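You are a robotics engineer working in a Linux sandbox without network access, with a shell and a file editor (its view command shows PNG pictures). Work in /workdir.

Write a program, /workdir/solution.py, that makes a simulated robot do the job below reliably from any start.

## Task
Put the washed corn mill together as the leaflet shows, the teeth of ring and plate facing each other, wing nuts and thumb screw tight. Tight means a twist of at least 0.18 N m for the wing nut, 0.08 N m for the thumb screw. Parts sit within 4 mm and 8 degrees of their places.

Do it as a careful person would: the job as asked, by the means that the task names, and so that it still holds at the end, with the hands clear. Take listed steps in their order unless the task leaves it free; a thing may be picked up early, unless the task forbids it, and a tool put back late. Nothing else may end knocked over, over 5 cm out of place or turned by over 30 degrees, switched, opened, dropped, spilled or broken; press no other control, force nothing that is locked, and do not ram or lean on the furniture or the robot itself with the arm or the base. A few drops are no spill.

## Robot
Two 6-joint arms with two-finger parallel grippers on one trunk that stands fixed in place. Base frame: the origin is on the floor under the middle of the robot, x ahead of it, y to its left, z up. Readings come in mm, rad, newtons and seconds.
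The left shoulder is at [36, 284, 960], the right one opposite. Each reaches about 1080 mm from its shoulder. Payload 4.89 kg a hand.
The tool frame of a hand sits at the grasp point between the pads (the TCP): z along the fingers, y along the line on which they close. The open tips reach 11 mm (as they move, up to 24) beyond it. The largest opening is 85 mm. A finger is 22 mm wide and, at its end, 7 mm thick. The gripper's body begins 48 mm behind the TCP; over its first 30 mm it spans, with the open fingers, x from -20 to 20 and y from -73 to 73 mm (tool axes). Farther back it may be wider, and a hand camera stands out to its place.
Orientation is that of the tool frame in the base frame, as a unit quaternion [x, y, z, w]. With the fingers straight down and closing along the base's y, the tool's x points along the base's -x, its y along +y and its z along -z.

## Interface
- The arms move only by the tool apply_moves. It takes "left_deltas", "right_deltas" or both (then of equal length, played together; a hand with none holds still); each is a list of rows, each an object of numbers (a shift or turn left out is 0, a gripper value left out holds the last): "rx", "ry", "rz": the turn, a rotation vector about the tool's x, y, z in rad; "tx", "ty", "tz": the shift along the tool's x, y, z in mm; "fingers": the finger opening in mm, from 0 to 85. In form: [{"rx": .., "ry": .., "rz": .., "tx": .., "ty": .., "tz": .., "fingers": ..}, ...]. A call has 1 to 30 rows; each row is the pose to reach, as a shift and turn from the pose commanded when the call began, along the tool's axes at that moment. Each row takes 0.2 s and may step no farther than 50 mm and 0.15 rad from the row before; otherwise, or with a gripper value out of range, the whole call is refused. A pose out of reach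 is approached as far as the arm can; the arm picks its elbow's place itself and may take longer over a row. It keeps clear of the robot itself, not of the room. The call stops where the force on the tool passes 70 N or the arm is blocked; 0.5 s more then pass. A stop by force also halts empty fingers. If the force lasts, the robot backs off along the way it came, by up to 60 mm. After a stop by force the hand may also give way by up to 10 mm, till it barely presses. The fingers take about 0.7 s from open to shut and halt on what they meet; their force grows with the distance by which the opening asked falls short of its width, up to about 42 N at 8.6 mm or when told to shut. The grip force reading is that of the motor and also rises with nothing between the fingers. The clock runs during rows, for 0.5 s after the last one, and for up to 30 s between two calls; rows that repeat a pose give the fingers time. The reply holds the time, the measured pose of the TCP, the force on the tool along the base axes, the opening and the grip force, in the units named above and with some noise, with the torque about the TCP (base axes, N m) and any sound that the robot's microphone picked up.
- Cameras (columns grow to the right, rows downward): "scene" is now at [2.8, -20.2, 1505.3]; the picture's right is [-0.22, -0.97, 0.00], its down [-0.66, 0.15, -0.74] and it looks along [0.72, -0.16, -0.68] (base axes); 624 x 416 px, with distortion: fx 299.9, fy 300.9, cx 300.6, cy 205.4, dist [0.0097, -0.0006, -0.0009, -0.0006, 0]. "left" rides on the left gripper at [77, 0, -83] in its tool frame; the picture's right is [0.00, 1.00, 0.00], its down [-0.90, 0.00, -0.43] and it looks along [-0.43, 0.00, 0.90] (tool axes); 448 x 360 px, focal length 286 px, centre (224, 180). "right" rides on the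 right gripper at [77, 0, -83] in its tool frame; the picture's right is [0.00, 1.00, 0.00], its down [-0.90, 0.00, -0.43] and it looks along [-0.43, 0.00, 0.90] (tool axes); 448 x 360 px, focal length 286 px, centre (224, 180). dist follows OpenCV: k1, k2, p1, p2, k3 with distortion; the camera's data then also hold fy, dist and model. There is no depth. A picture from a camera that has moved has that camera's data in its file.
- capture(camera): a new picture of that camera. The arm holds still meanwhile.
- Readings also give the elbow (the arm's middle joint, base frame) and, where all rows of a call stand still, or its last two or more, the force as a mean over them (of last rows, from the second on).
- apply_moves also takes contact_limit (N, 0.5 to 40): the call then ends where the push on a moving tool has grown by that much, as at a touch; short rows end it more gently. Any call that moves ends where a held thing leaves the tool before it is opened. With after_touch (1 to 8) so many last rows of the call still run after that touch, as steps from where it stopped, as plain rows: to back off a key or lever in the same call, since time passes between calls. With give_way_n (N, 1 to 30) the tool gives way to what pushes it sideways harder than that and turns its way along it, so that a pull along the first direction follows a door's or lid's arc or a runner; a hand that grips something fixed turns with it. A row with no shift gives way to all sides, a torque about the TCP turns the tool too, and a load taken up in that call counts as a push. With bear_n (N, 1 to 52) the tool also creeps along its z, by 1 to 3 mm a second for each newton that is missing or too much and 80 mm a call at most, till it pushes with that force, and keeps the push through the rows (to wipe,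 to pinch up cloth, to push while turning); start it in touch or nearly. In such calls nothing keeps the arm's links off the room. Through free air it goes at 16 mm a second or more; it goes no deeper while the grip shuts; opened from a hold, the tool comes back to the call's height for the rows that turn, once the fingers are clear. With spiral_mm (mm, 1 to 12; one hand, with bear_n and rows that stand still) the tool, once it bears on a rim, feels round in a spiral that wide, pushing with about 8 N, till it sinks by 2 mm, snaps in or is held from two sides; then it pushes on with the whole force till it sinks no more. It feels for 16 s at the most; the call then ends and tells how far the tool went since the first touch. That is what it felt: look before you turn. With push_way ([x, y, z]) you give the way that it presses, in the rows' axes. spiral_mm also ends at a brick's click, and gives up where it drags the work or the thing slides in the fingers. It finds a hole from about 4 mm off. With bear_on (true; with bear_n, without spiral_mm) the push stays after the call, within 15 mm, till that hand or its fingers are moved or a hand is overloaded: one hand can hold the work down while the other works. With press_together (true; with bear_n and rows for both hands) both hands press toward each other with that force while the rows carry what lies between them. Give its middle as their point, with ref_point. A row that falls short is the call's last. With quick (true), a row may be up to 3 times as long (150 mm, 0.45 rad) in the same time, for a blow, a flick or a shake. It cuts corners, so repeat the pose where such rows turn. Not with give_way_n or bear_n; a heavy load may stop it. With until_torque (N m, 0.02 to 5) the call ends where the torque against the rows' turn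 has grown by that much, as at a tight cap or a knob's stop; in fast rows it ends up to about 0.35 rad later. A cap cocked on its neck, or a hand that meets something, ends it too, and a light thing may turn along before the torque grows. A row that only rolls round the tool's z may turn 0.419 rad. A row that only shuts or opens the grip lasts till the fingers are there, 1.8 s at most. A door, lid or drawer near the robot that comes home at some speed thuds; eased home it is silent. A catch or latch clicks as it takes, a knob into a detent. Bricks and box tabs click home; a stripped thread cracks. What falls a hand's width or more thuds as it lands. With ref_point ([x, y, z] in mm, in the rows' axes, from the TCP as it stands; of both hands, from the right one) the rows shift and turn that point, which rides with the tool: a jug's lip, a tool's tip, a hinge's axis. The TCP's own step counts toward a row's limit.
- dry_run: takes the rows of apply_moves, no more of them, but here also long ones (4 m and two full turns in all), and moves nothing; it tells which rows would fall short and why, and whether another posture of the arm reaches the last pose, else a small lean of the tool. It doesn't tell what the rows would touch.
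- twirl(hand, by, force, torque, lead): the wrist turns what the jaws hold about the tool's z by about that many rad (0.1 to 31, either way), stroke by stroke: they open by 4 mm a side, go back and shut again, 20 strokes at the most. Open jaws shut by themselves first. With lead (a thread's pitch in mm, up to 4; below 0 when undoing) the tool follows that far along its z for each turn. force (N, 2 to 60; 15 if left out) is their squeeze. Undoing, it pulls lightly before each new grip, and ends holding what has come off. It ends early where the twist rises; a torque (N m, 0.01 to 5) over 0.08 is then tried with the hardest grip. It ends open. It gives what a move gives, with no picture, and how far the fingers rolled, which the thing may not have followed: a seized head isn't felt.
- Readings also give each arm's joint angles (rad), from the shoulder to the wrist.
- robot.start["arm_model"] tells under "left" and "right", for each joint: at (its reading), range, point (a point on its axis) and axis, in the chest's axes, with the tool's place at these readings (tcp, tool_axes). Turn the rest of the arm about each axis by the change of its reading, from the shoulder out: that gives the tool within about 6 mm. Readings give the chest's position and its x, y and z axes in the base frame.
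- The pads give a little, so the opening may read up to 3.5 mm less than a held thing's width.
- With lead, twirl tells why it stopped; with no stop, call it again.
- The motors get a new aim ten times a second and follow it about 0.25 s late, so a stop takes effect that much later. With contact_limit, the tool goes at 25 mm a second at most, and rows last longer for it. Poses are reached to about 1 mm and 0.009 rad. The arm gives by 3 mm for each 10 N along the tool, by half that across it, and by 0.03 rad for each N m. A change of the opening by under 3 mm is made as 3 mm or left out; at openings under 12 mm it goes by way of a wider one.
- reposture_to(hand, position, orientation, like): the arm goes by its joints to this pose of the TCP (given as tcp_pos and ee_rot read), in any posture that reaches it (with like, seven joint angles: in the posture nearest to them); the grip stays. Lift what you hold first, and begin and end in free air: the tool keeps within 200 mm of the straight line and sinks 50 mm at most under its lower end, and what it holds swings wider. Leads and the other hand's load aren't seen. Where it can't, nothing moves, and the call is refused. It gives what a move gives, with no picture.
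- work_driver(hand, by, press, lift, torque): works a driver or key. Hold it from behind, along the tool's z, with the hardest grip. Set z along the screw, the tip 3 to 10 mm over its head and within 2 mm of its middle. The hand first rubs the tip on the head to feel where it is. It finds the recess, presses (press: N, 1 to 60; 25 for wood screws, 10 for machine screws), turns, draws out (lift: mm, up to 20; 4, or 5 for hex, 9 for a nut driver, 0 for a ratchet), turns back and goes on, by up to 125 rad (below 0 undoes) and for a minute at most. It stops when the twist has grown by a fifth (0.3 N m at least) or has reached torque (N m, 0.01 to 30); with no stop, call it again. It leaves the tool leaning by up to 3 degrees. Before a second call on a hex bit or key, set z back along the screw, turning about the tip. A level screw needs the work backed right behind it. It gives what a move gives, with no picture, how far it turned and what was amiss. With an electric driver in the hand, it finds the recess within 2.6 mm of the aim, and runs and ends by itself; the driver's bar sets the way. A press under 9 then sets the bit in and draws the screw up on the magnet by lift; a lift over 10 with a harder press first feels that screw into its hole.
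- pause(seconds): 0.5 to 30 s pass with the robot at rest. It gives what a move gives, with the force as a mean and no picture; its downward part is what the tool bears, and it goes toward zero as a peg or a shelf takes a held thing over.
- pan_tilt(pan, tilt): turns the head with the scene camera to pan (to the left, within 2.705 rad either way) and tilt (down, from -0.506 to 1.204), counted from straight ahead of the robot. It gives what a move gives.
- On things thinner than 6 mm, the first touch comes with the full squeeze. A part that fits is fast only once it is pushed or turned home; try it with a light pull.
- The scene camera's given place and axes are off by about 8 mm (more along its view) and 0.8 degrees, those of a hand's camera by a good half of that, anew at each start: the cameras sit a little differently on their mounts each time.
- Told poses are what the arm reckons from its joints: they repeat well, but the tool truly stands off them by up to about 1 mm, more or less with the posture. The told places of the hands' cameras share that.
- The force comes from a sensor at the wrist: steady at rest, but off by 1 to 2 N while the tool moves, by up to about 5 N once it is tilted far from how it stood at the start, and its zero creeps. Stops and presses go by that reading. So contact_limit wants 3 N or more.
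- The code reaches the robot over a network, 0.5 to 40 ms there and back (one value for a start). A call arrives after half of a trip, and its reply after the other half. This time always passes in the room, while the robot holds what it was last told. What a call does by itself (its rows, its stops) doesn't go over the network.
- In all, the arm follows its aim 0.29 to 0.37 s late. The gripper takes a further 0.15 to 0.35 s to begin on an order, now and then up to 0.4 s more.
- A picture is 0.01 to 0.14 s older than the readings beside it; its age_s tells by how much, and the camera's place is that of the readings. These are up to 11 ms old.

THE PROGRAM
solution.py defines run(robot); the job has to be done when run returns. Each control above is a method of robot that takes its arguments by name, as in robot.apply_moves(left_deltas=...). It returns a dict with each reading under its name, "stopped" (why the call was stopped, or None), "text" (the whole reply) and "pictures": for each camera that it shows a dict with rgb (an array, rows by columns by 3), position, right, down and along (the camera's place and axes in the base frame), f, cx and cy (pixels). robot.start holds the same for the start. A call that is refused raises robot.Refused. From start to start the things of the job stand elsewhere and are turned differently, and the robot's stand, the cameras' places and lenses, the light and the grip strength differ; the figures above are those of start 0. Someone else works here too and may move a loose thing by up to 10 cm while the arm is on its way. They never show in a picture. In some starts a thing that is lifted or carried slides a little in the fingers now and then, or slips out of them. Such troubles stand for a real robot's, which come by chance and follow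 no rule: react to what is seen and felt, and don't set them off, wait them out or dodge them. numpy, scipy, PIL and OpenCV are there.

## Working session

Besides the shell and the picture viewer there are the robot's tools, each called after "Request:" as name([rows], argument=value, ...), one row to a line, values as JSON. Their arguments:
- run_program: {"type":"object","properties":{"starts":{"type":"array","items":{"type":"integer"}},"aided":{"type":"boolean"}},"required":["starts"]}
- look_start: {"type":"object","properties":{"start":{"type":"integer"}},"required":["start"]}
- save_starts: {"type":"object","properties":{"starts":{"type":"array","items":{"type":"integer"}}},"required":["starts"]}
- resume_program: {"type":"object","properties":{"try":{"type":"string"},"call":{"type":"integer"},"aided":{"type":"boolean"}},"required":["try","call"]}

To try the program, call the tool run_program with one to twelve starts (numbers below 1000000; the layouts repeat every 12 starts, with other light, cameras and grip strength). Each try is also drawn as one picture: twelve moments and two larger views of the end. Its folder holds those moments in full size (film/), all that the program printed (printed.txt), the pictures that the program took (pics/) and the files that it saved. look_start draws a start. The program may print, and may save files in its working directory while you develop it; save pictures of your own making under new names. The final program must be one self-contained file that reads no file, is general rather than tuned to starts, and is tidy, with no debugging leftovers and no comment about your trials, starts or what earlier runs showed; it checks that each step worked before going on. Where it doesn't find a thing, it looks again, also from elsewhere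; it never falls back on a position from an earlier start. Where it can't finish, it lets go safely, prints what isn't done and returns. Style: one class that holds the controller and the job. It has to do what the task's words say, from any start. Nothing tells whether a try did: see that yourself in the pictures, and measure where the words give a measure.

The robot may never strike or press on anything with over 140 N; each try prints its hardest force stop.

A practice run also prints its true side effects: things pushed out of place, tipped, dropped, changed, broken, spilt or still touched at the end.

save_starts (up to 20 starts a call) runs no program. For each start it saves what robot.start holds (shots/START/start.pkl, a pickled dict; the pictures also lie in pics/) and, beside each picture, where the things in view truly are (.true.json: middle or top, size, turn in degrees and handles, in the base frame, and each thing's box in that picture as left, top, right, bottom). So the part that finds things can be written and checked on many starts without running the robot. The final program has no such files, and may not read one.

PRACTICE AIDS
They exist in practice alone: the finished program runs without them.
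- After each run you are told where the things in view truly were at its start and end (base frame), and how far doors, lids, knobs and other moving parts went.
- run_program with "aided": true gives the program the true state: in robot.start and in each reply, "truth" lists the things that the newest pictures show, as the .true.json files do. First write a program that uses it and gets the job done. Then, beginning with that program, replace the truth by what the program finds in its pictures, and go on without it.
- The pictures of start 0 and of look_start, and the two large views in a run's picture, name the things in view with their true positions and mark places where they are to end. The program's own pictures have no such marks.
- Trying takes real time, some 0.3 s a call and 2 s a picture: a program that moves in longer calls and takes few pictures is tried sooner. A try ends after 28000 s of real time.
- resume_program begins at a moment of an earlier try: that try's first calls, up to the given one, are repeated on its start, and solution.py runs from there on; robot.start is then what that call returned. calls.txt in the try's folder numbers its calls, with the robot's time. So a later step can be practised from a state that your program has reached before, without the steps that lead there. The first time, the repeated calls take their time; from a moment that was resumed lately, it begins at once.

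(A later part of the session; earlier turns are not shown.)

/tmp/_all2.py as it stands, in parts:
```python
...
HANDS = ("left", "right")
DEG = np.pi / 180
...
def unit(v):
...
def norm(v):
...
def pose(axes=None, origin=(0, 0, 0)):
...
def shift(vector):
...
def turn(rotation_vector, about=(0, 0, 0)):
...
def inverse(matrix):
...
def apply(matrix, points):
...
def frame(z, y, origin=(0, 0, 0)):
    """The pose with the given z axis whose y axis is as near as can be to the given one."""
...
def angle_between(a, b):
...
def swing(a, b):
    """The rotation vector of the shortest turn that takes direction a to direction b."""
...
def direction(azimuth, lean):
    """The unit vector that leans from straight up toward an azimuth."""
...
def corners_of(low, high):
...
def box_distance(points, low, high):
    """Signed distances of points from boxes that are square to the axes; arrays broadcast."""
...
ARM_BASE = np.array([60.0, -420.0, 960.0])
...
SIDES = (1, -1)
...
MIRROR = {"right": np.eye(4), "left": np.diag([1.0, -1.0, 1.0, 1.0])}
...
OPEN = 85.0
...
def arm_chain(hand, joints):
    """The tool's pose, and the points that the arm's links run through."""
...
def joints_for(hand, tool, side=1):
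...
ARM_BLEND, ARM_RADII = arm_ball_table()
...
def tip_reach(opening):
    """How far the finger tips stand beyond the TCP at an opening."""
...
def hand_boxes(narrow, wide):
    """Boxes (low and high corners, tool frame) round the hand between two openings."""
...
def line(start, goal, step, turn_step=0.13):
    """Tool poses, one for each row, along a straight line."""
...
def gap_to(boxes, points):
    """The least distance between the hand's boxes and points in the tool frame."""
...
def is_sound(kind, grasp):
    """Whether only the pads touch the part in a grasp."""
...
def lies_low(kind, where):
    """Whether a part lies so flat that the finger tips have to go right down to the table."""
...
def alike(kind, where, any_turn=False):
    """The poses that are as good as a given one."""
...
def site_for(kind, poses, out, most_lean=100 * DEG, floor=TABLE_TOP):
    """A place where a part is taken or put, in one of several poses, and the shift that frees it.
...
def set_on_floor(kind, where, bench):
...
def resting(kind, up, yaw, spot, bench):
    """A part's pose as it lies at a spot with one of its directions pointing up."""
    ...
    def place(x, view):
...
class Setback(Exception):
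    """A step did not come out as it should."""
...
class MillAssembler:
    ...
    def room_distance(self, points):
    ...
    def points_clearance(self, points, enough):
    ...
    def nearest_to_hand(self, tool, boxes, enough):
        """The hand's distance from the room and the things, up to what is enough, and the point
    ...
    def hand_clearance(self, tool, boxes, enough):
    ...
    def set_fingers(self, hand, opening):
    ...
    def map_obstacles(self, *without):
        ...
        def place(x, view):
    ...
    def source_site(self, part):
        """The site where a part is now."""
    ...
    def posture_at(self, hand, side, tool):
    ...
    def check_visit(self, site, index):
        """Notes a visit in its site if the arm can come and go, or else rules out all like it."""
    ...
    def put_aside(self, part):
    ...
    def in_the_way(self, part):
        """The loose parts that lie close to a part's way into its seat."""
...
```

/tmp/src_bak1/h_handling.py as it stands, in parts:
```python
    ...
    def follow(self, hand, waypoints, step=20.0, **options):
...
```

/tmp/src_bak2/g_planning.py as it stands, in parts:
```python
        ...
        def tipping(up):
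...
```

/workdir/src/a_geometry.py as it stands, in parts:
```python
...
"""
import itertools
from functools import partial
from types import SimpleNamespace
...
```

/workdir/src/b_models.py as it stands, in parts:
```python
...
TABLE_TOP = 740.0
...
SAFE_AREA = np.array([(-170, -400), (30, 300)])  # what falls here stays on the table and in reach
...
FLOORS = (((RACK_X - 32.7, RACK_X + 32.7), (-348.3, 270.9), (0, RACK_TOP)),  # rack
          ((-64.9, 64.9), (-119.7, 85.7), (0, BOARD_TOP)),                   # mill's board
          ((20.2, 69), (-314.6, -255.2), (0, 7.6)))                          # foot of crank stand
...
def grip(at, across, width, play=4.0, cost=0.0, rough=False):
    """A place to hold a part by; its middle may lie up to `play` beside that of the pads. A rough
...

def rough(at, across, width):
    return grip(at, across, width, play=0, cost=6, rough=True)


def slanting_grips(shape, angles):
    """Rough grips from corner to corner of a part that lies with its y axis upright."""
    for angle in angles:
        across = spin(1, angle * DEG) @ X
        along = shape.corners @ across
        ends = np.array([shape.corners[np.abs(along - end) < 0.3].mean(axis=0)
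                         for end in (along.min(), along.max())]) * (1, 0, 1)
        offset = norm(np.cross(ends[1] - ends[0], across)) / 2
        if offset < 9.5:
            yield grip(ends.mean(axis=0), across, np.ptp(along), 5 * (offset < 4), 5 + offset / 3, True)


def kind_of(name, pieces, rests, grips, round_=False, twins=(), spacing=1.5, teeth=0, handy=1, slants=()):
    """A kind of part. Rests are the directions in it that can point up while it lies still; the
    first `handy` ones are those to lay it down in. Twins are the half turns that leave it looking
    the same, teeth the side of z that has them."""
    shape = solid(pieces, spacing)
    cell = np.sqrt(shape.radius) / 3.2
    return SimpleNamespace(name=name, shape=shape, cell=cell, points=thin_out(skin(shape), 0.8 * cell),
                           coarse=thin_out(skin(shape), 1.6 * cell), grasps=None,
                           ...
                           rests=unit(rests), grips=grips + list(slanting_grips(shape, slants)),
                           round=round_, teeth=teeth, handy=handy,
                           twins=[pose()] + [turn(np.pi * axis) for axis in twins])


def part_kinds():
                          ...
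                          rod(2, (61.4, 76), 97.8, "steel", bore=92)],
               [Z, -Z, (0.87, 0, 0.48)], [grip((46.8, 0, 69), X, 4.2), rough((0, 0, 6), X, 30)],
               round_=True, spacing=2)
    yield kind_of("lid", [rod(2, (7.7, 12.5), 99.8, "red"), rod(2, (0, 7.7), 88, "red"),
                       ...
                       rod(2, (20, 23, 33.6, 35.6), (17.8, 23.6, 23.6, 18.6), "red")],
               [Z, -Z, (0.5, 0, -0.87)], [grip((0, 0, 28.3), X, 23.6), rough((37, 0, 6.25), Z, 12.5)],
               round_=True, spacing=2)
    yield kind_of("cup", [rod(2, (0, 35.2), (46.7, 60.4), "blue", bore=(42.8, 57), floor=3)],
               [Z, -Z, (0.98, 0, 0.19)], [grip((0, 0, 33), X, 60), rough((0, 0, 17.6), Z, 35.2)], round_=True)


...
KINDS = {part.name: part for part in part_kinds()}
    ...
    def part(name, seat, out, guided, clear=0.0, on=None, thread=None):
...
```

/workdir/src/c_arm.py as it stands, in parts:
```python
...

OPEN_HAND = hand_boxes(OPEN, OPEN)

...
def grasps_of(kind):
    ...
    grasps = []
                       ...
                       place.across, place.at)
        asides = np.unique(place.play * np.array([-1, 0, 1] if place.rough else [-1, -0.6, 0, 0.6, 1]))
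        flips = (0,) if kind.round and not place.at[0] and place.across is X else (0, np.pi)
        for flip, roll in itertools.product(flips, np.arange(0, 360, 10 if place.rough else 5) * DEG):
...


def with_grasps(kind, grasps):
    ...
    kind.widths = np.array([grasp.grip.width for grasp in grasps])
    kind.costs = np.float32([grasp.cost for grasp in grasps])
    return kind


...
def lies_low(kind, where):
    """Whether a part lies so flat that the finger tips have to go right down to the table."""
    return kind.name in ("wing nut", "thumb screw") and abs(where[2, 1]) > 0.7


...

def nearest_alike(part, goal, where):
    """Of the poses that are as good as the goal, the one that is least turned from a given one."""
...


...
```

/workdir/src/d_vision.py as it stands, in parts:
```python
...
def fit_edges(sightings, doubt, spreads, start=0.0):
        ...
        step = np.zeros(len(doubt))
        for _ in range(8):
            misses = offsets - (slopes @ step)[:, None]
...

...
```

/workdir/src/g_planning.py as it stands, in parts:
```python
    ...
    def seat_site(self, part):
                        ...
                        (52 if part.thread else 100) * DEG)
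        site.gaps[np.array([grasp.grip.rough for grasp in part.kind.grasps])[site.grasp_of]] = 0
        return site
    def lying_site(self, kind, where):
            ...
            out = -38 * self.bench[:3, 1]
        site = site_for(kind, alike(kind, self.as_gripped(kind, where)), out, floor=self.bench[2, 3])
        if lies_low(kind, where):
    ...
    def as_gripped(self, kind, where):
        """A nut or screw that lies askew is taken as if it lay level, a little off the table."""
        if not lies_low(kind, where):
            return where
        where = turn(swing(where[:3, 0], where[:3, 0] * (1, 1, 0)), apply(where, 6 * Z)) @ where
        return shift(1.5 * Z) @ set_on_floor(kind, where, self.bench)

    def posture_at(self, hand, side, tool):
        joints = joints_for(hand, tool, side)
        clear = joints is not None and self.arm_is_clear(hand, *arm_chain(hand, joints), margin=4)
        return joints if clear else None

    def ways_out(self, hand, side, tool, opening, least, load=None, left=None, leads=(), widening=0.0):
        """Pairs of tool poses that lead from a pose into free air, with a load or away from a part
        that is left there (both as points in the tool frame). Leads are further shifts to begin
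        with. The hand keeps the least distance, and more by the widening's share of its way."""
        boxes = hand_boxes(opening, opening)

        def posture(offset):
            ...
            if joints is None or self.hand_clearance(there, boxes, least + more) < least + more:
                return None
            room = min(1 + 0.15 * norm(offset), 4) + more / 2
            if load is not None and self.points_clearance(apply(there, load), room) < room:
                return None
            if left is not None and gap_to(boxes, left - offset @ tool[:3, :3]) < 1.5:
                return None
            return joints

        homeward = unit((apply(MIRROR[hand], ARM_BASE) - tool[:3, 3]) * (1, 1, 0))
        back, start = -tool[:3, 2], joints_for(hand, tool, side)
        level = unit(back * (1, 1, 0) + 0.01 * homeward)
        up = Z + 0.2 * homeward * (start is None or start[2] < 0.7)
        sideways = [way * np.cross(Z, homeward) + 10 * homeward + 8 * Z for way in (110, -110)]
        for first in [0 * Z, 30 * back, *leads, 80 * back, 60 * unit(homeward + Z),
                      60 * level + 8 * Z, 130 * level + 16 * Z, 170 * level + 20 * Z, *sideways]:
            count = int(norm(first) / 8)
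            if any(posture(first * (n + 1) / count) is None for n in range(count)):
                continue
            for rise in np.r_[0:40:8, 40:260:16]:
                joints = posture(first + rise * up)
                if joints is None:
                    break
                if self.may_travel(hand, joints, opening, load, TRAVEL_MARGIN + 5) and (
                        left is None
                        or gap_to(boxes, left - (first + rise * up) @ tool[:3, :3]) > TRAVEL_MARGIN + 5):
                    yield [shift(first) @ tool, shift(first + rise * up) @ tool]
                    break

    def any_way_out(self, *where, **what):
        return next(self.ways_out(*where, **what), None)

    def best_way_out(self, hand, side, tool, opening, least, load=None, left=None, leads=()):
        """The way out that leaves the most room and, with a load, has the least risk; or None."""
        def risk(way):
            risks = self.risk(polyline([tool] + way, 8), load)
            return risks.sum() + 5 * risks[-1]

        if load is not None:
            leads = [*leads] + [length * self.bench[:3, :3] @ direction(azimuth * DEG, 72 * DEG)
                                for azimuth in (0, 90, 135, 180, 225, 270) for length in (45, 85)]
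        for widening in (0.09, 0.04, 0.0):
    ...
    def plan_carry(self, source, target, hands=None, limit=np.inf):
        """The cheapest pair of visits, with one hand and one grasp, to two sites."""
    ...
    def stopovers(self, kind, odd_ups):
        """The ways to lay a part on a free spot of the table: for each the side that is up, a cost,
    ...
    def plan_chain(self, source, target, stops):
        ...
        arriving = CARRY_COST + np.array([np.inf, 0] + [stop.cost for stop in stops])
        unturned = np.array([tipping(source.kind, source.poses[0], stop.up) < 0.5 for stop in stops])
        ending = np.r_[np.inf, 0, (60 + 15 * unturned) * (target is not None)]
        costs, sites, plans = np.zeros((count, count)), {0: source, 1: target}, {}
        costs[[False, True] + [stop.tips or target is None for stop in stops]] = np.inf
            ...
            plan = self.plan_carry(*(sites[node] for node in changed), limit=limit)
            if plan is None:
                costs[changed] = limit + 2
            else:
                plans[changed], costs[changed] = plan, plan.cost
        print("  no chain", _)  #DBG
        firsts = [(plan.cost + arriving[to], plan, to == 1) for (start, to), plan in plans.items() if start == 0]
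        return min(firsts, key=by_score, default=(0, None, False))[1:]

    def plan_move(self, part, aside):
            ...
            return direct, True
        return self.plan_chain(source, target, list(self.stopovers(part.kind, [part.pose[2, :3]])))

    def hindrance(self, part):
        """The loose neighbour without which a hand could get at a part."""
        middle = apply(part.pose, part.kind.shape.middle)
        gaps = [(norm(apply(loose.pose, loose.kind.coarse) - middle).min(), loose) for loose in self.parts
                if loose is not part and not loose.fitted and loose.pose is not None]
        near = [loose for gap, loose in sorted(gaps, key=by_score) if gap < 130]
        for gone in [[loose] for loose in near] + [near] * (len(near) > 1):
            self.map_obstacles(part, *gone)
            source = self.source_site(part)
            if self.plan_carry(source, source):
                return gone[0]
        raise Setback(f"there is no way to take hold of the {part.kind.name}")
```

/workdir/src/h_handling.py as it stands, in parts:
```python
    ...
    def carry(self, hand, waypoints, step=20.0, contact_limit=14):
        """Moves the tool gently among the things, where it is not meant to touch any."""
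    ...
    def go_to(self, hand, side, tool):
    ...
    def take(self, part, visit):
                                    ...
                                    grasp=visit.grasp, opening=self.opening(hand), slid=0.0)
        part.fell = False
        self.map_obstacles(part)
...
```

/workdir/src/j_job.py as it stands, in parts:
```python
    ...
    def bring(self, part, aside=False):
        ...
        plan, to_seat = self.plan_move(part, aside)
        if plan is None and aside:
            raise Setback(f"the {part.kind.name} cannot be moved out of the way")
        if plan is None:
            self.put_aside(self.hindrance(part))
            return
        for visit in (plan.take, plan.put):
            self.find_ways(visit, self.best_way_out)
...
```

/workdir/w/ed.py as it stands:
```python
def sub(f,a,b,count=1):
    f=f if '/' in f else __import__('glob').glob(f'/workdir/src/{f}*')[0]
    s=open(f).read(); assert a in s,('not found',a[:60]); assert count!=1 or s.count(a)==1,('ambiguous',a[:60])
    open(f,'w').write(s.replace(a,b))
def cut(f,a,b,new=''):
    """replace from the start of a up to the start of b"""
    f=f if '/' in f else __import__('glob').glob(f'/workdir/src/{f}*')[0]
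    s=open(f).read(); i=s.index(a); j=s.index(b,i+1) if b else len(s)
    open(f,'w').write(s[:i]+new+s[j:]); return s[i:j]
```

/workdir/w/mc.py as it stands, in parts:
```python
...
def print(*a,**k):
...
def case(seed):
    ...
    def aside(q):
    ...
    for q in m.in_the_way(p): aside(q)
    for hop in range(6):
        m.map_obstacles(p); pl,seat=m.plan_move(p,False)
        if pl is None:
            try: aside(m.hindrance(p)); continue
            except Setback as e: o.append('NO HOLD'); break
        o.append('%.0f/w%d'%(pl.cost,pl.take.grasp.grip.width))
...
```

```bash
cd /workdir && cat > w/mc2.py <<'E'
# why no hold: mc2.py seeds
exec(open('/workdir/w/mc.py').read().split("if __name__=='__main__':\n  for seed")[0])
import collections
for seed in eval('['+sys.argv[1]+']'):
    m,p,txt=case(seed); m.map_obstacles(*[q for q in m.parts if not q.fitted]); s=m.source_site(p); C=collections.Counter(); R=np.random.default_rng(0)
    idx=np.argwhere(np.isfinite(s.costs)); idx=[i for i in idx if HANDS[i[0]] in m.hands]; R.shuffle(idx); best=-9
    for h,e,sd in idx[:1500]:
        g=p.kind.grasps[s.grasp_of[e]]; w=g.grip.width
        if not is_sound(p.kind,g): C['unsound']+=1; continue
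        T=s.poses[s.pose_of[e]]@g.tool; gap,cul=m.nearest_to_hand(T,hand_boxes(w,w+10),3)
        arm=m.posture_at(HANDS[h],SIDES[sd],T) is not None
        if arm: best=max(best,gap)
        if gap<.5: C[('room' if cul is None else 'thing')+('' if arm else '+arm')]+=1; continue
        if not arm:
            balls=ARM_BLEND@arm_chain(HANDS[h],joints_for(HANDS[h],T,SIDES[sd]))[1]; C['arm-room' if np.any(m.room_distance(balls)<ARM_RADII+12) else 'arm']+=1; continue
        s.gaps[e]=gap; m.check_visit(s,(h,e,sd)); C['ok' if (h,e,sd) in s.visits else 'way']+=1
    builtins.print(txt,len(idx),dict(C),round(best,1),flush=True)
E
export OMP_NUM_THREADS=1; (python w/mc2.py 6,8,9,14,18,54,57,61,81,99,100,108,109 > /tmp/o1 2>&1 & python w/mc2.py 126,139,159,165,173,185,197,198,210,213,230,239,252 > /tmp/o2 2>&1; wait); cat /tmp/o1 /tmp/o2 | sed -E "s/\.([] ])/\1/g; s/ +/ /g; s/'//g"
```

```text
6 L5 wing at [13 58] up [-0.3 0.9 0.1] 4694 {thing+arm: 472, room+arm: 684, room: 228, arm-room: 6, thing: 105, way: 1, ok: 4} 3
8 L8 crank at [ 62 -184] up [-1 0 -0] 124 {thing+arm: 78, thing: 16, unsound: 26, room: 2, room+arm: 2} -2.7
9 L5 thumb at [ 13 -147] up [-0.4 0.9 -0.2] 394 {thing+arm: 298, room+arm: 42, room: 4, thing: 50} -1.4
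14 L2 ring at [118 45] up [ 0 0 -1] 37 {thing+arm: 21, room+arm: 11, arm: 4, arm-room: 1} -9
18 L10 wing at [86 3] up [ 0 0 -1] 116 {room+arm: 80, thing+arm: 36} -9
54 L4 plate at [54 20] up [1 0 0] 24213 {unsound: 803, room: 74, thing+arm: 269, arm-room: 28, room+arm: 124, thing: 184, ok: 1, way: 17} 3
57 L0 wing at [109 -22] up [0.3 0.9 0.1] 242 {thing+arm: 186, room+arm: 46, arm: 10} -9
61 L5 thumb at [ -28 -180] up [0 0.9 0.3] 1246 {thing+arm: 676, thing: 570} -0.0
81 L0 colla at [-23 -18] up [1 0 0] 63010 {thing: 200, thing+arm: 431, room: 437, room+arm: 432} -0.1
99 L11 crank at [ 41 -267] up [ 1 0 -0] 152 {way: 4, thing: 52, room+arm: 10, thing+arm: 19, unsound: 23, room: 28, arm: 16} 1.4
100 L9 thumb at [ 28 -147] up [0 0 1] 1738 {room+arm: 199, thing+arm: 888, thing: 407, room: 6} -0.0
108 L0 yoke at [99 18] up [-0.5 0 -0.9] 2918 {thing+arm: 807, unsound: 566, room+arm: 86, room: 11, thing: 26, way: 3, ok: 1} 3
109 L7 wing at [52 -5] up [ 0 0.9 -0.5] 1418 {thing+arm: 222, room+arm: 1174, room: 22} -2.3
126 L4 thumb at [ 20 -182] up [-0.4 0.9 -0.2] 468 {thing+arm: 368, room+arm: 24, thing: 76} -0.5
139 L5 thumb at [ -52 -162] up [ 0.4 0.9 -0.2] 528 {thing: 248, thing+arm: 256, room+arm: 24} 0.4
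159 L10 colla at [ 7 30] up [1 0 0] 66816 {room+arm: 720, thing+arm: 595, room: 145, thing: 40} -0.0
165 L7 thumb at [ -35 -185] up [ 0.4 0.9 -0.2] 510 {thing+arm: 250, thing: 248, room+arm: 12} -0.0
173 L10 yoke at [52 64] up [-0.5 0 -0.9] 4502 {unsound: 617, thing+arm: 497, room: 134, room+arm: 218, thing: 34} -0.0
185 L4 colla at [-4 28] up [1 0 0] 101776 {thing+arm: 571, room+arm: 580, room: 228, way: 2, thing: 117, arm-room: 2} 1.8
197 L11 plate at [32 -7] up [ 1 0 -0.3] 14240 {unsound: 686, thing+arm: 491, room: 54, thing: 58, room+arm: 209, way: 2} 3
198 L5 colla at [ 52 -18] up [0 0 1] 14020 {room+arm: 1119, room: 62, thing+arm: 312, thing: 7} -0.3
210 L3 plate at [50 17] up [ 1 0 -0.3] 11997 {thing+arm: 449, unsound: 744, room: 38, thing: 27, room+arm: 237, arm-room: 4, way: 1} 1.3
213 L2 wing at [40 80] up [ 0 0.9 -0.5] 1996 {room+arm: 1228, thing+arm: 238, room: 34} -2.7
230 L7 thumb at [-83 -97] up [ 0 1 -0.2] 526 {room: 386, room+arm: 140} -0.5
239 L10 wing at [-3 14] up [0 1 0] 4678 {thing+arm: 554, room+arm: 712, room: 163, thing: 71} -0.1
252 L10 wing at [84 78] up [0 1 0] 456 {room+arm: 78, thing+arm: 354, room: 24} -0.5
```

```bash
cd /workdir && cat > /tmp/q.py <<'E'
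exec(open('/workdir/w/mc.py').read().split("if __name__=='__main__':\n  for seed")[0])
for n in ('wing nut','thumb screw','collar','spacer'):
    builtins.print(n,[(g.at.round(1).tolist(),round(float(np.arctan2(-g.across[2],g.across[0])/DEG)),round(float(g.width),1),int(g.play)) for g in KINDS[n].grips])
m,p,txt=case(230); P=apply(inverse(m.bench)@p.pose,p.kind.coarse); builtins.print(P.min(0),P.max(0),p.pose[:3,:3])
E
OMP_NUM_THREADS=1 python /tmp/q.py
```

```text
wing nut [([0.0, 0.0, 14.3], 0, 34.0, 8), ([0.0, 0.0, 14.2], 20, 35.2, 5), ([0.4, 0.0, 14.6], 40, 32.2, 0), ([-4.1, 0.0, 10.3], 55, 30.1, 5), ([-0.0, 0.0, 10.3], 90, 20.6, 5), ([4.1, 0.0, 10.3], -55, 30.1, 5), ([-0.4, 0.0, 14.6], -40, 32.2, 0), ([0.0, 0.0, 14.2], -20, 35.2, 5)]
thumb screw [([0.0, 0.0, 10.0], 0, 23.6, 9), ([0.2, 0.0, 11.5], 30, 27.2, 5), ([-4.4, 0.0, 4.6], 60, 31.4, 5), ([-4.5, 0.0, 4.8], 80, 30.3, 5), ([4.5, 0.0, 4.8], -80, 30.3, 5), ([4.4, 0.0, 4.6], -60, 31.4, 5), ([-0.2, 0.0, 11.5], -30, 27.2, 5)]
collar [([0.0, 0.0, 0.0], 0, 21.8, 7), ([0.0, 0.0, 0.0], -90, 15.6, 4), ([-0.0, 0.0, 0.0], 25, 26.4, 5), ([-0.0, 0.0, 0.0], 50, 26.0, 5)]
spacer [([0.0, 0.0, 0.0], 0, 27.2, 8), ([0.0, 0.0, 0.0], -90, 12.2, 4), ([0.0, 0.0, 0.0], 20, 29.7, 5), ([-0.0, 0.0, 0.0], 40, 28.7, 5), ([-0.0, 0.0, 0.0], 60, 24.2, 0)]
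[ -94.45 -112.42    0.23] [-69.39 -82.64  12.51] [[ 0.98  0.04  0.18]
 [ 0.19 -0.23 -0.96]
 [ 0.    0.97 -0.23]]
```

```bash
cd /workdir && cat > /tmp/e1.py <<'E'
exec(open('/workdir/w/ed.py').read())
cut('g_','''        site = site_for(kind, alike(kind, self.as_gripped''','    def posture_at','''        if not lies_low(kind, where):
            return site_for(kind, alike(kind, where), out, floor=self.bench[2, 3])
        poses = [there for axes in ([0], [0, 2]) for there in alike(kind, self.levelled(kind, where, axes))]
        site = site_for(kind, poses, out, floor=self.bench[2, 3])
        site.costs[:, self.bench[2, 3] + site.gaps > floor + 4] += 1.5
        site.gaps[(2 * site.pose_of >= len(poses)) != kind.rough[site.grasp_of]] = 0
        return site

    def levelled(self, kind, where, axes):
        """A nut or screw that lies askew is taken as if some of its axes were level, and it lay a
        little off the table."""
        for axis in axes:
            where = turn(swing(where[:3, axis], where[:3, axis] * (1, 1, 0)), apply(where, 6 * Z)) @ where
        return shift(1.5 * Z) @ set_on_floor(kind, where, self.bench)

''')
sub('g_','site.gaps[np.array([grasp.grip.rough for grasp in part.kind.grasps])[site.grasp_of]] = 0','site.gaps[part.kind.rough[site.grasp_of]] = 0')
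sub('c_','''    kind.costs = np.float32''','''    kind.rough = np.array([grasp.grip.rough for grasp in grasps])
    kind.costs = np.float32''')
sub('c_','''    return kind.name in ("wing nut", "thumb screw") and abs(where[2, 1]) > 0.7''','''    return kind.name in ("wing nut", "thumb screw") and abs(where[2, 1]) > 0.8 and where[2, 3] < TABLE_TOP + 24''')
sub('c_','''        asides = np.unique(place.play * np.array([-1, 0, 1] if place.rough else [-1, -0.6, 0, 0.6, 1]))
''','''        asides = np.unique(place.play * np.array([-1, -0.6, 0, 0.6, 1] if place.play > 3 else [-1, 0, 1]))
''')
sub('b_','np.ptp(along), 5 * (offset < 4), 5 + offset / 3, True)','np.ptp(along), 9.5 - offset, 5 + offset / 3, True)')
sub('b_','''def rough(at, across, width):
    return grip(at, across, width, play=0, cost=6, rough=True)''','''def rough(at, across, width, play=0.0):
    return grip(at, across, width, play, cost=6, rough=True)''')
sub('b_','''rough((0, 0, 6), X, 30)],
               round_=True''','''rough((0, 0, 6), X, 30, 7)],
               brinks=(80, 100), round_=True''')
sub('b_','''rough((37, 0, 6.25), Z, 12.5)],
               round_=True''','''rough((37, 0, 6.25), Z, 12.5, 7)],
               brinks=(25, 40, 55), round_=True''')
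sub('b_','''[grip((0, 0, 33), X, 60), rough((0, 0, 17.6), Z, 35.2)], round_=True''','''
               [grip((0, 0, 33), X, 60), rough((0, 0, 17.6), Z, 35.2), rough((0, 0, 9), X, 54, 7)],
               brinks=(20, 100), round_=True''')
sub('b_','(0.98, 0, 0.19)], \n','(0.98, 0, 0.19)],\n')
sub('b_','''teeth=0, handy=1, slants=()):''','''teeth=0, handy=1, slants=(),
            brinks=()):''')
sub('b_','''    first `handy` ones are those to lay it down in. Twins are the half turns that leave it looking
    the same, teeth the side of z that has them."""''','''    first `handy` ones are those to lay it down in. Let go at the tilt of a brink (degrees), it tips
    into one of them. Twins are the half turns that leave it looking the same, teeth the side of z
    that has them."""''')
sub('b_','''handy=handy,
''','''handy=handy,
                           brinks=[direction(0, tilt * DEG) for tilt in brinks],
''')
sub('g_','self.stopovers(part.kind, [part.pose[2, :3]])','self.stopovers(part.kind, [part.pose[2, :3], *part.kind.brinks])')
sub('g_','''        unturned = np.array([tipping(source.kind, source.poses[0], stop.up) < 0.5 for stop in stops])
        ending = np.r_[np.inf, 0, (60 + 15 * unturned) * (target is not None)]
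''','''        ending = np.array([np.inf, 0] + [0 if target is None else unfinished(source, stop.up) for stop in stops])
''')
sub('c_','''def nearest_alike''','''def unfinished(source, up):
    """What it costs to leave a part with a side up from which no way on is known."""
    return 60 + 15 * (tipping(source.kind, source.poses[0], up) < 0.5) + 5 * angle_between(up, source.kind.rests[0])


def nearest_alike''')
s=open('/workdir/src/g_planning.py').read()
s=s.replace('''        raise Setback(f"there is no way to take hold of the {part.kind.name}")
''','''        return None

    def openness(self, point):
        """How well hands can get at something that lies at a point."""
        local = apply(inverse(self.bench), point)
        floors = np.transpose(FLOORS, (2, 0, 1))[..., :2]
        return (min(self.tall_things.query(point[:2])[0], 70) - 0.8 * max(local[0] + 90, 0)
                + min(np.abs(box_distance(local[:2], *floors)).min(), 35)
                - max(box_distance(local[:2], *SAFE_AREA), 0))

    def slides(self, part):
        """The shifts by which a part could slide over the table, the most useful one first."""
        points, middle = apply(part.pose, part.kind.coarse), apply(part.pose, part.kind.shape.middle)
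        points = points[points[:, 2] > points[:, 2].min() + 5]
        room, found = self.points_clearance(points, 3) - 0.5, []
        for azimuth in np.arange(0, 360, 15) * DEG:
            heading = self.bench[:3, :3] @ direction(azimuth, np.pi / 2)
            run = 0
            while run < 60 and self.points_clearance(points + (run + 5) * heading, 3) > room:
                run += 5
            if run >= 15:
                gain = np.mean([self.openness(middle + share * run * heading) for share in (1, 1, 2)])
                found.append((gain, run * heading))
        return [slide for _, slide in sorted(found, key=by_score, reverse=True)]

    def plan_push(self, part):
        """How shut fingers can push a part that no hand can grip toward the open table: the hand, its
        wrist's side, the poses from free air to behind the part, and the push."""
        points, middle = apply(part.pose, part.kind.coarse), apply(part.pose, part.kind.shape.middle)
        boxes = hand_boxes(0, 0)
        for slide, attempt in itertools.product(self.slides(part), range(400)):
            hand, side = self.hands[attempt % len(self.hands)], self.random.choice(SIDES)
            homeward = apply(MIRROR[hand], ARM_BASE) - middle
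            back = direction(np.arctan2(homeward[1], homeward[0]) + self.random.uniform(-1.6, 1.6),
                             self.random.uniform(0.5, 1) * min(attempt / 60, 1.4))
            tool = frame(-back, np.cross(back, Z) + 0.01 * X, middle + (tip_reach(0) - 4) * back)
            tool = tool @ turn(self.random.integers(4) * np.pi / 2 * Z)
            tool[2, 3] += points[:, 2].min() + 2.5 - apply(tool, corners_of(*boxes))[:, 2].min()
            if joints_for(hand, tool, side) is None:
                continue
            push = slide
            while gap_to(boxes, apply(inverse(tool), points)) < 3:
                tool, push = shift(-2 * unit(slide)) @ tool, slide + 4 * unit(slide)
            if norm(push) > norm(slide) and all(
                    self.posture_at(hand, side, there) is not None and self.hand_clearance(there, boxes, 1) >= 1
                    for there in [tool] + line(tool, shift(push) @ tool, 8)):
                way_in, way_out = (self.best_way_out(hand, side, there, 0, 0.7, left=apply(inverse(tool), points))
                                   for there in (tool, shift(slide) @ tool))
                if way_in and way_out:
                    print("  push", hand, side, slide, back)  #DBG
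                    return SimpleNamespace(hand=hand, side=side, way_in=way_in[::-1] + [tool], push=push,
                                           way_out=[shift(slide) @ tool] + way_out, slide=slide)
        raise Setback(f"there is no way to take hold of the {part.kind.name}")
''')
s=s.replace('''"""The loose neighbour without which a hand could get at a part."""''','''"""The loose neighbour without which a hand could get at a part, if there is one."""''')
open('/workdir/src/g_planning.py','w').write(s)
sub('/workdir/w/mc.py',"""            try: aside(m.hindrance(p)); continue
""","""            try:
                q=m.hindrance(p)
                if q: aside(q); continue
                m.map_obstacles(p); u=m.plan_push(p); p.pose=set_on_floor(p.kind,shift(u.slide)@p.pose,m.bench); o.append('push%s'%(u.slide@m.bench[:3,:2]).round())
                if p.kind.name=='lid' and p.pose[2,2]<-.99: p.pose=resting(p.kind,p.kind.rests[2],np.arctan2(u.slide[1],u.slide[0])+np.pi,p.pose[:3,3],m.bench)
                continue
""")
sub('/workdir/w/mc.py','range(6)','range(8)')
E
python /tmp/e1.py; export OMP_NUM_THREADS=1; F=$(cat <<'E'
6,8,9,11,14,18,23,24,37,38,50,54,57,61,63,70,81,89,99,100,102,108,109,115,126,139,140,141,148
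159,161,165,167,173,180,185,191,193,194,197,198,204,206,210,213,216,217,219,226,230,231,232,239,245,251,252,258,259
E
); echo "$F" > /tmp/F; (timeout 570 python w/mc.py $(sed -n 1p /tmp/F) > /tmp/o1 2>&1 & timeout 570 python w/mc.py $(sed -n 2p /tmp/F) > /tmp/o2 2>&1; wait); cat /tmp/o1 /tmp/o2 | sed -E 's/\.([] ])/\1/g; s/ +/ /g; s/\[ /[/g' | cut -c1-190
```

```text
ok 6 L5 wing at [13 58] up [-0.3 0.9 0.1] aside cup ok push[-42 42] 13/w30[0 -1 0] 5/w34 19s
ok 8 L8 crank at [62 -184] up [-1 0 -0] aside lid ok push[-60 0] push[-58 -16] 14/w24[0 -1 0] 4/w26 8s
FAIL 9 L5 thumb at [13 -147] up [-0.4 0.9 -0.2] NO HOLD 27s
ok 11 L2 lid at [-87 -43] up [0 0 -1] push[-16 -58] 9/w23 13s
FAIL 14 L2 ring at [118 45] up [0 0 -1] NO HOLD 6s
FAIL 18 L10 wing at [86 3] up [0 0 -1] NO HOLD 14s
ok 23 L0 hoppe at [-18 -473] up [0 0 -1] 13/w30[0 0.9 0.5] 2/w4 9s
ok 24 L5 lid at [-108 -108] up [0 0 -1] push[-0 -60] 11/w12[0.4 -0.2 0.9] 1/w23 11s
ok 37 L2 lid at [-14 -224] up [0.5 0 -0.9] push[-0 -30] 11/w12[0.4 -0.2 0.9] 1/w23 168s
ok 38 L3 cup at [81 86] up [0 0 -1] 9/w54[0 -1 0.2] 5/w60 10s
ok 50 L9 lid at [-73 -176] up [0.5 0 -0.9] 12/w12[0.4 -0.1 0.9] 1/w23 8s
ok 54 L4 plate at [54 20] up [1 0 0] push[-18 -30] 5/w24 17s
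FAIL 57 L0 wing at [109 -22] up [0.3 0.9 0.1] NO HOLD 18s
ok 61 L5 thumb at [-28 -180] up [0 0.9 0.3] 10/w31[-0 1 -0] 6/w23 5s
ok 63 L6 lid at [-83 -49] up [0 0 -1] push[-30 -52] 11/w12[0.4 -0.2 0.9] 1/w23 33s
FAIL 70 L8 wing at [98 36] up [0 0 -1] push[-11 -11] NO HOLD 17s
ok 81 L0 colla at [-23 -18] up [1 0 0] push[-60 0] 8/w21[0 1 0] 3/w21 23s
ok 89 L10 lid at [-110 -96] up [0 0 -1] push[-0 -60] 11/w12[0.4 0 0.9] 1/w23 9s
ok 99 L11 crank at [41 -267] up [1 0 -0] aside lid ok push[-16 -58] 13/w24[0 -1 0] 4/w26 8s
FAIL 100 L9 thumb at [28 -147] up [0 0 1] NO HOLD 32s
ok 102 L5 lid at [-132 -159] up [0.5 0 -0.9] 11/w12[0.4 -0.2 0.9] 1/w23 11s
FAIL 108 L0 yoke at [99 18] up [-0.5 0 -0.9] push[-4 -14] NO HOLD 69s
FAIL 109 L7 wing at [52 -5] up [0 0.9 -0.5] NO HOLD 24s
ok 159 L10 colla at [7 30] up [1 0 0] 14/w25[-0 1 -0] 3/w21 16s
FAIL 161 L11 wing at [120 45] up [0 0 -1] NO HOLD 18s
ok 165 L7 thumb at [-35 -185] up [0.4 0.9 -0.2] 9/w31[0 1 -0] 6/w23 5s
ok 167 L9 lid at [-127 -151] up [0.5 0 -0.9] 11/w12[0.4 0.2 0.9] 1/w23 10s
FAIL 173 L10 yoke at [52 64] up [-0.5 0 -0.9] push[-22 -12] push[14 -4] NO HOLD 81s
ok 180 L3 lid at [-53 -10] up [0 0 -1] push[-52 -30] 10/w23 19s
ok 185 L4 colla at [-4 28] up [1 0 0] 15/w25[0 1 0] 3/w21 16s
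FAIL 191 L2 thumb at [54 -153] up [0 0 1] NO HOLD 31s
ok 193 L7 lid at [-52 43] up [0 0 -1] push[-52 -30] 10/w12[0.4 0 0.9] 1/w23 20s
ok 194 L11 cup at [-62 217] up [0 0 -1] 10/w54[0 -1 0.2] 5/w60 9s
FAIL 197 L11 plate at [32 -7] up [1 0 -0.3] NO HOLD 91s
FAIL 198 L5 colla at [52 -18] up [0 0 1] NO HOLD 37s
ok 204 L9 thumb at [112 -72] up [0.4 0.9 -0.2] 11/w31[-0 1 -0] 6/w23 4s
FAIL 206 L6 lid at [90 -81] up [0.5 0 -0.9] NO HOLD 152s
```

```bash
cd /workdir && cat > /tmp/e1.py <<'E'
exec(open('/workdir/w/ed.py').read())
s=open('/workdir/src/g_planning.py').read()
s=s[:s.index('    def plan_push')]+'''    def pushers(self, part):
        """Hands, wrist sides and tool poses with shut fingers down where a part lies, the most
        upright first."""
        middle = apply(part.pose, part.kind.shape.middle)
        floor, corners = apply(part.pose, part.kind.shape.corners)[:, 2].min(), corners_of(*SHUT_HAND)
        for lean, hand, swerve, roll, side in itertools.product(
                (1, 15, 30, 40, 48, 56, 62), self.hands, range(-105, 106, 15), range(4), SIDES):
            homeward = apply(MIRROR[hand], ARM_BASE) - middle
            back = direction(np.arctan2(homeward[1], homeward[0]) + swerve * DEG, lean * DEG)
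            tool = frame(-back, np.cross(back, Z), middle + (tip_reach(0) - 6) * back) @ turn(roll * np.pi / 2 * Z)
            tool[2, 3] += floor + 2.5 - apply(tool, corners)[:, 2].min()
            if self.posture_at(hand, side, tool) is not None:
                yield hand, side, tool

    def plan_push(self, part):
        """How shut fingers can push a part that no hand can grip toward the open table."""
        points, pushers = apply(part.pose, part.kind.coarse), list(self.pushers(part))
        points, radius = points[::len(points) // 150], part.kind.shape.radius
        for slide, (hand, side, tool) in itertools.product(self.slides(part), pushers):
            def touches(along):
                return gap_to(SHUT_HAND, apply(inverse(tool), points - along * unit(slide))) < 4

            def is_free(there):
                return self.hand_clearance(there, SHUT_HAND, 1) >= 1 and self.posture_at(hand, side, there) is not None

            alongs = np.arange(-radius - 40, 0, 2)
            start = shift(alongs[bisect.bisect(alongs[1:], False, key=touches)] * unit(slide)) @ tool
            end = shift(slide + 5 * unit(slide)) @ start
            if not touches(0) or not all(map(is_free, [start] + line(end, start, 8) + [end])):
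                continue
            ways = [self.any_way_out(hand, side, there, 0, 0.7, left=apply(inverse(start), points))
                    for there in (start, shift(slide) @ start)]
            if all(ways):
                print("  push", hand, side, slide, tool[:3, 2])  #DBG
                return SimpleNamespace(hand=hand, side=side, way_in=ways[0][::-1] + [start], end=end,
                                       way_out=[shift(slide) @ start] + ways[1])
        raise Setback(f"there is no way to take hold of the {part.kind.name}")
'''
open('/workdir/src/g_planning.py','w').write(s)
sub('c_','OPEN_HAND = hand_boxes(OPEN, OPEN)','OPEN_HAND, SHUT_HAND = hand_boxes(OPEN, OPEN), hand_boxes(0, 0)')
sub('a_','import itertools\n','import bisect\nimport itertools\n')
cut('g_','''            if run >= 15:''','    def pushers','''            for length in {run, min(run, 30)} if run >= 15 else ():
                gain = np.mean([self.openness(middle + share * length * heading) for share in (1, 1, 2)])
                found.append((gain - self.openness(middle), length * heading))
        return [slide for gain, slide in sorted(found, key=by_score, reverse=True) if gain > -15]

''')
cut('g_','    def hindrance','    def openness','''    def hindrance(self, part):
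        """The neighbour without which a hand could get at a part, if there is one. A crank that
        isn't screwed on yet may have to come off again."""
        middle = apply(part.pose, part.kind.shape.middle)
        gaps = [(norm(apply(loose.pose, loose.kind.coarse) - middle).min(), loose) for loose in self.parts
                if loose is not part and not loose.fitted and loose.pose is not None]
        near = [loose for gap, loose in sorted(gaps, key=by_score) if gap < 130]
        if part.thread and part.on and part.on.fitted and any(part is loose for loose in self.in_the_way(part.on)):
            near.append(part.on)
        for gone in [[loose] for loose in near] + [near] * (len(near) > 1):
            self.map_obstacles(part, *gone)
            source = self.source_site(part)
            if self.plan_carry(source, source):
                return gone[0]
        return None

''')
sub('h_','part.fell = False','part.fell = part.fitted = False')
sub('j_','''        if plan is None and aside:
            raise Setback(f"the {part.kind.name} cannot be moved out of the way")
        if plan is None:
            self.put_aside(self.hindrance(part))
            return
''','''        if plan is None:
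            hindrance = None if aside else self.hindrance(part)
            if hindrance is None:
                self.push_aside(part)
            else:
                self.put_aside(hindrance)
            return
''')
s=open('/workdir/src/h_handling.py').read()+'''
    def push_aside(self, part):
        self.map_obstacles(part)
        push = self.plan_push(part)
        self.map_obstacles()
        self.set_fingers(push.hand, 0)
        self.go_to(push.hand, push.side, push.way_in[0])
        self.carry(push.hand, push.way_in[1:], contact_limit=8)
        went = self.follow(push.hand, [push.end], step=4, contact_limit=10)
        part.pose = shift((self.tool(push.hand) - push.way_in[-1])[:3, 3]) @ part.pose
        self.carry(push.hand, push.way_out if went else push.way_in[::-1])
'''
open('/workdir/src/h_handling.py','w').write(s)
sub('/workdir/w/mc.py','u=m.plan_push(p);','u=m.plan_push(p); u.slide=(u.way_out[0]-u.way_in[-1])[:3,3];')
E
python /tmp/e1.py; python --version; export OMP_NUM_THREADS=1; (timeout 570 python w/mc.py 6,8,9,14,18,37,57,70,81,100,108,109,115,126,139,140,148 > /tmp/o1 2>&1 & timeout 570 python w/mc.py 173,191,197,198,206,210,213,216,217,219,226,230,231,239,245,251,252,258,259 > /tmp/o2 2>&1; wait); cat /tmp/o1 /tmp/o2 | sed -E 's/\.([] ])/\1/g; s/ +/ /g; s/\[ /[/g' | cut -c1-160
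```

```text
Python 3.13.15
ok 6 L5 wing at [13 58] up [-0.3 0.9 0.1] aside cup ok push[-52 30] 5/w34[0 1 0] 5/w34 12s
ok 8 L8 crank at [62 -184] up [-1 0 -0] aside lid ok push[-60 0] push[-58 -16] 14/w24[0 -1 0] 4/w26 10s
ok 9 L5 thumb at [13 -147] up [-0.4 0.9 -0.2] aside crank ok 14/w30[0 -1 -0] 3/w23 8s
FAIL 14 L2 ring at [118 45] up [0 0 -1] NO HOLD 1s
FAIL 18 L10 wing at [86 3] up [0 0 -1] NO HOLD 1s
ok 37 L2 lid at [-14 -224] up [0.5 0 -0.9] push[-14 -53] 11/w12[0.4 -0.2 0.9] 1/w23 27s
FAIL 57 L0 wing at [109 -22] up [0.3 0.9 0.1] NO HOLD 2s
FAIL 70 L8 wing at [98 36] up [0 0 -1] push[-8 -29] NO HOLD 2s
ok 81 L0 colla at [-23 -18] up [1 0 0] push[-60 0] 8/w21[0 1 0] 3/w21 23s
ok 100 L9 thumb at [28 -147] up [0 0 1] aside crank ok 12/w27[0 0 1] 5/w23 7s
FAIL 108 L0 yoke at [99 18] up [-0.5 0 -0.9] push[0 -30] NO HOLD 4s
FAIL 109 L7 wing at [52 -5] up [0 0.9 -0.5] NO HOLD 2s
ok 115 L7 lid at [65 -177] up [0 0 -1] push[-18 -18] push[-26 -15] push[-26 -15] push[-15 26] push[-16 -58] 11/w12[0.4 0 0.9] 1/w23 69s
ok 126 L4 thumb at [20 -182] up [-0.4 0.9 -0.2] aside crank ok 16/w30[0 1 -0] 3/w23 8s
ok 139 L5 thumb at [-52 -162] up [0.4 0.9 -0.2] 11/w30[0 -1 -0] 6/w23 6s
ok 140 L7 hoppe at [-72 24] up [0.9 0 0.5] push[-30 -52] 8/w30[0 0.9 0.5] 2/w4 37s
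FAIL 148 L2 wing at [171 29] up [0 0.9 -0.5] NO HOLD 1s
FAIL 173 L10 yoke at [52 64] up [-0.5 0 -0.9] push[-22 -12] NO HOLD 4s
ok 191 L2 thumb at [54 -153] up [0 0 1] aside crank ok aside lid ok 9/w23 17s
FAIL 197 L11 plate at [32 -7] up [1 0 -0.3] NO HOLD 4s
FAIL 198 L5 colla at [52 -18] up [0 0 1] NO HOLD 4s
FAIL 206 L6 lid at [90 -81] up [0.5 0 -0.9] push[-5 19] push[0 30] push[0 30] NO HOLD 8s
FAIL 210 L3 plate at [50 17] up [1 0 -0.3] push[-29 -8] push[8 -13] NO HOLD 7s
ok 213 L2 wing at [40 80] up [0 0.9 -0.5] push[-42 42] 10/w20[0 1 0] 9/w34 20s
FAIL 216 L11 crank at [90 -218] up [-1 0 -0] aside lid ok NO HOLD 10s
ok 217 L9 thumb at [40 -156] up [0 1 -0.2] aside crank ok 11/w27[-0 1 -0] 3/w23 8s
FAIL 219 L2 lid at [53 -150] up [0 0 -1] NO HOLD 3s
ok 226 L10 wing at [135 119] up [0 0 -1] push[-58 -16] push[-52 30] push[-58 16] 8/w34[0 0.9 -0.5] 5/w34[0 1 0] 7/w34 15s
ok 230 L7 thumb at [-83 -97] up [0 1 -0.2] 9/w31[-0 1 0] 6/w23 5s
ok 231 L3 hoppe at [-119 -246] up [0 0 -1] 13/w30[0 0.9 0.5] 2/w4 9s
FAIL 239 L10 wing at [-3 14] up [0 1 0] NO HOLD 2s
FAIL 245 L11 lid at [90 -16] up [0 0 -1] NO HOLD 1s
FAIL 251 L2 yoke at [83 -36] up [0 -0.6 -0.8] push[-20 35] NO HOLD 3s
FAIL 252 L10 wing at [84 78] up [0 1 0] push[0 -60] NO HOLD 2s
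FAIL 258 L6 lid at [69 -205] up [0.5 0 -0.9] NO HOLD 3s
ok 259 L3 cup at [-2 121] up [0 0 -1] 10/w54[0 -1 0.2] 5/w60 9s
```

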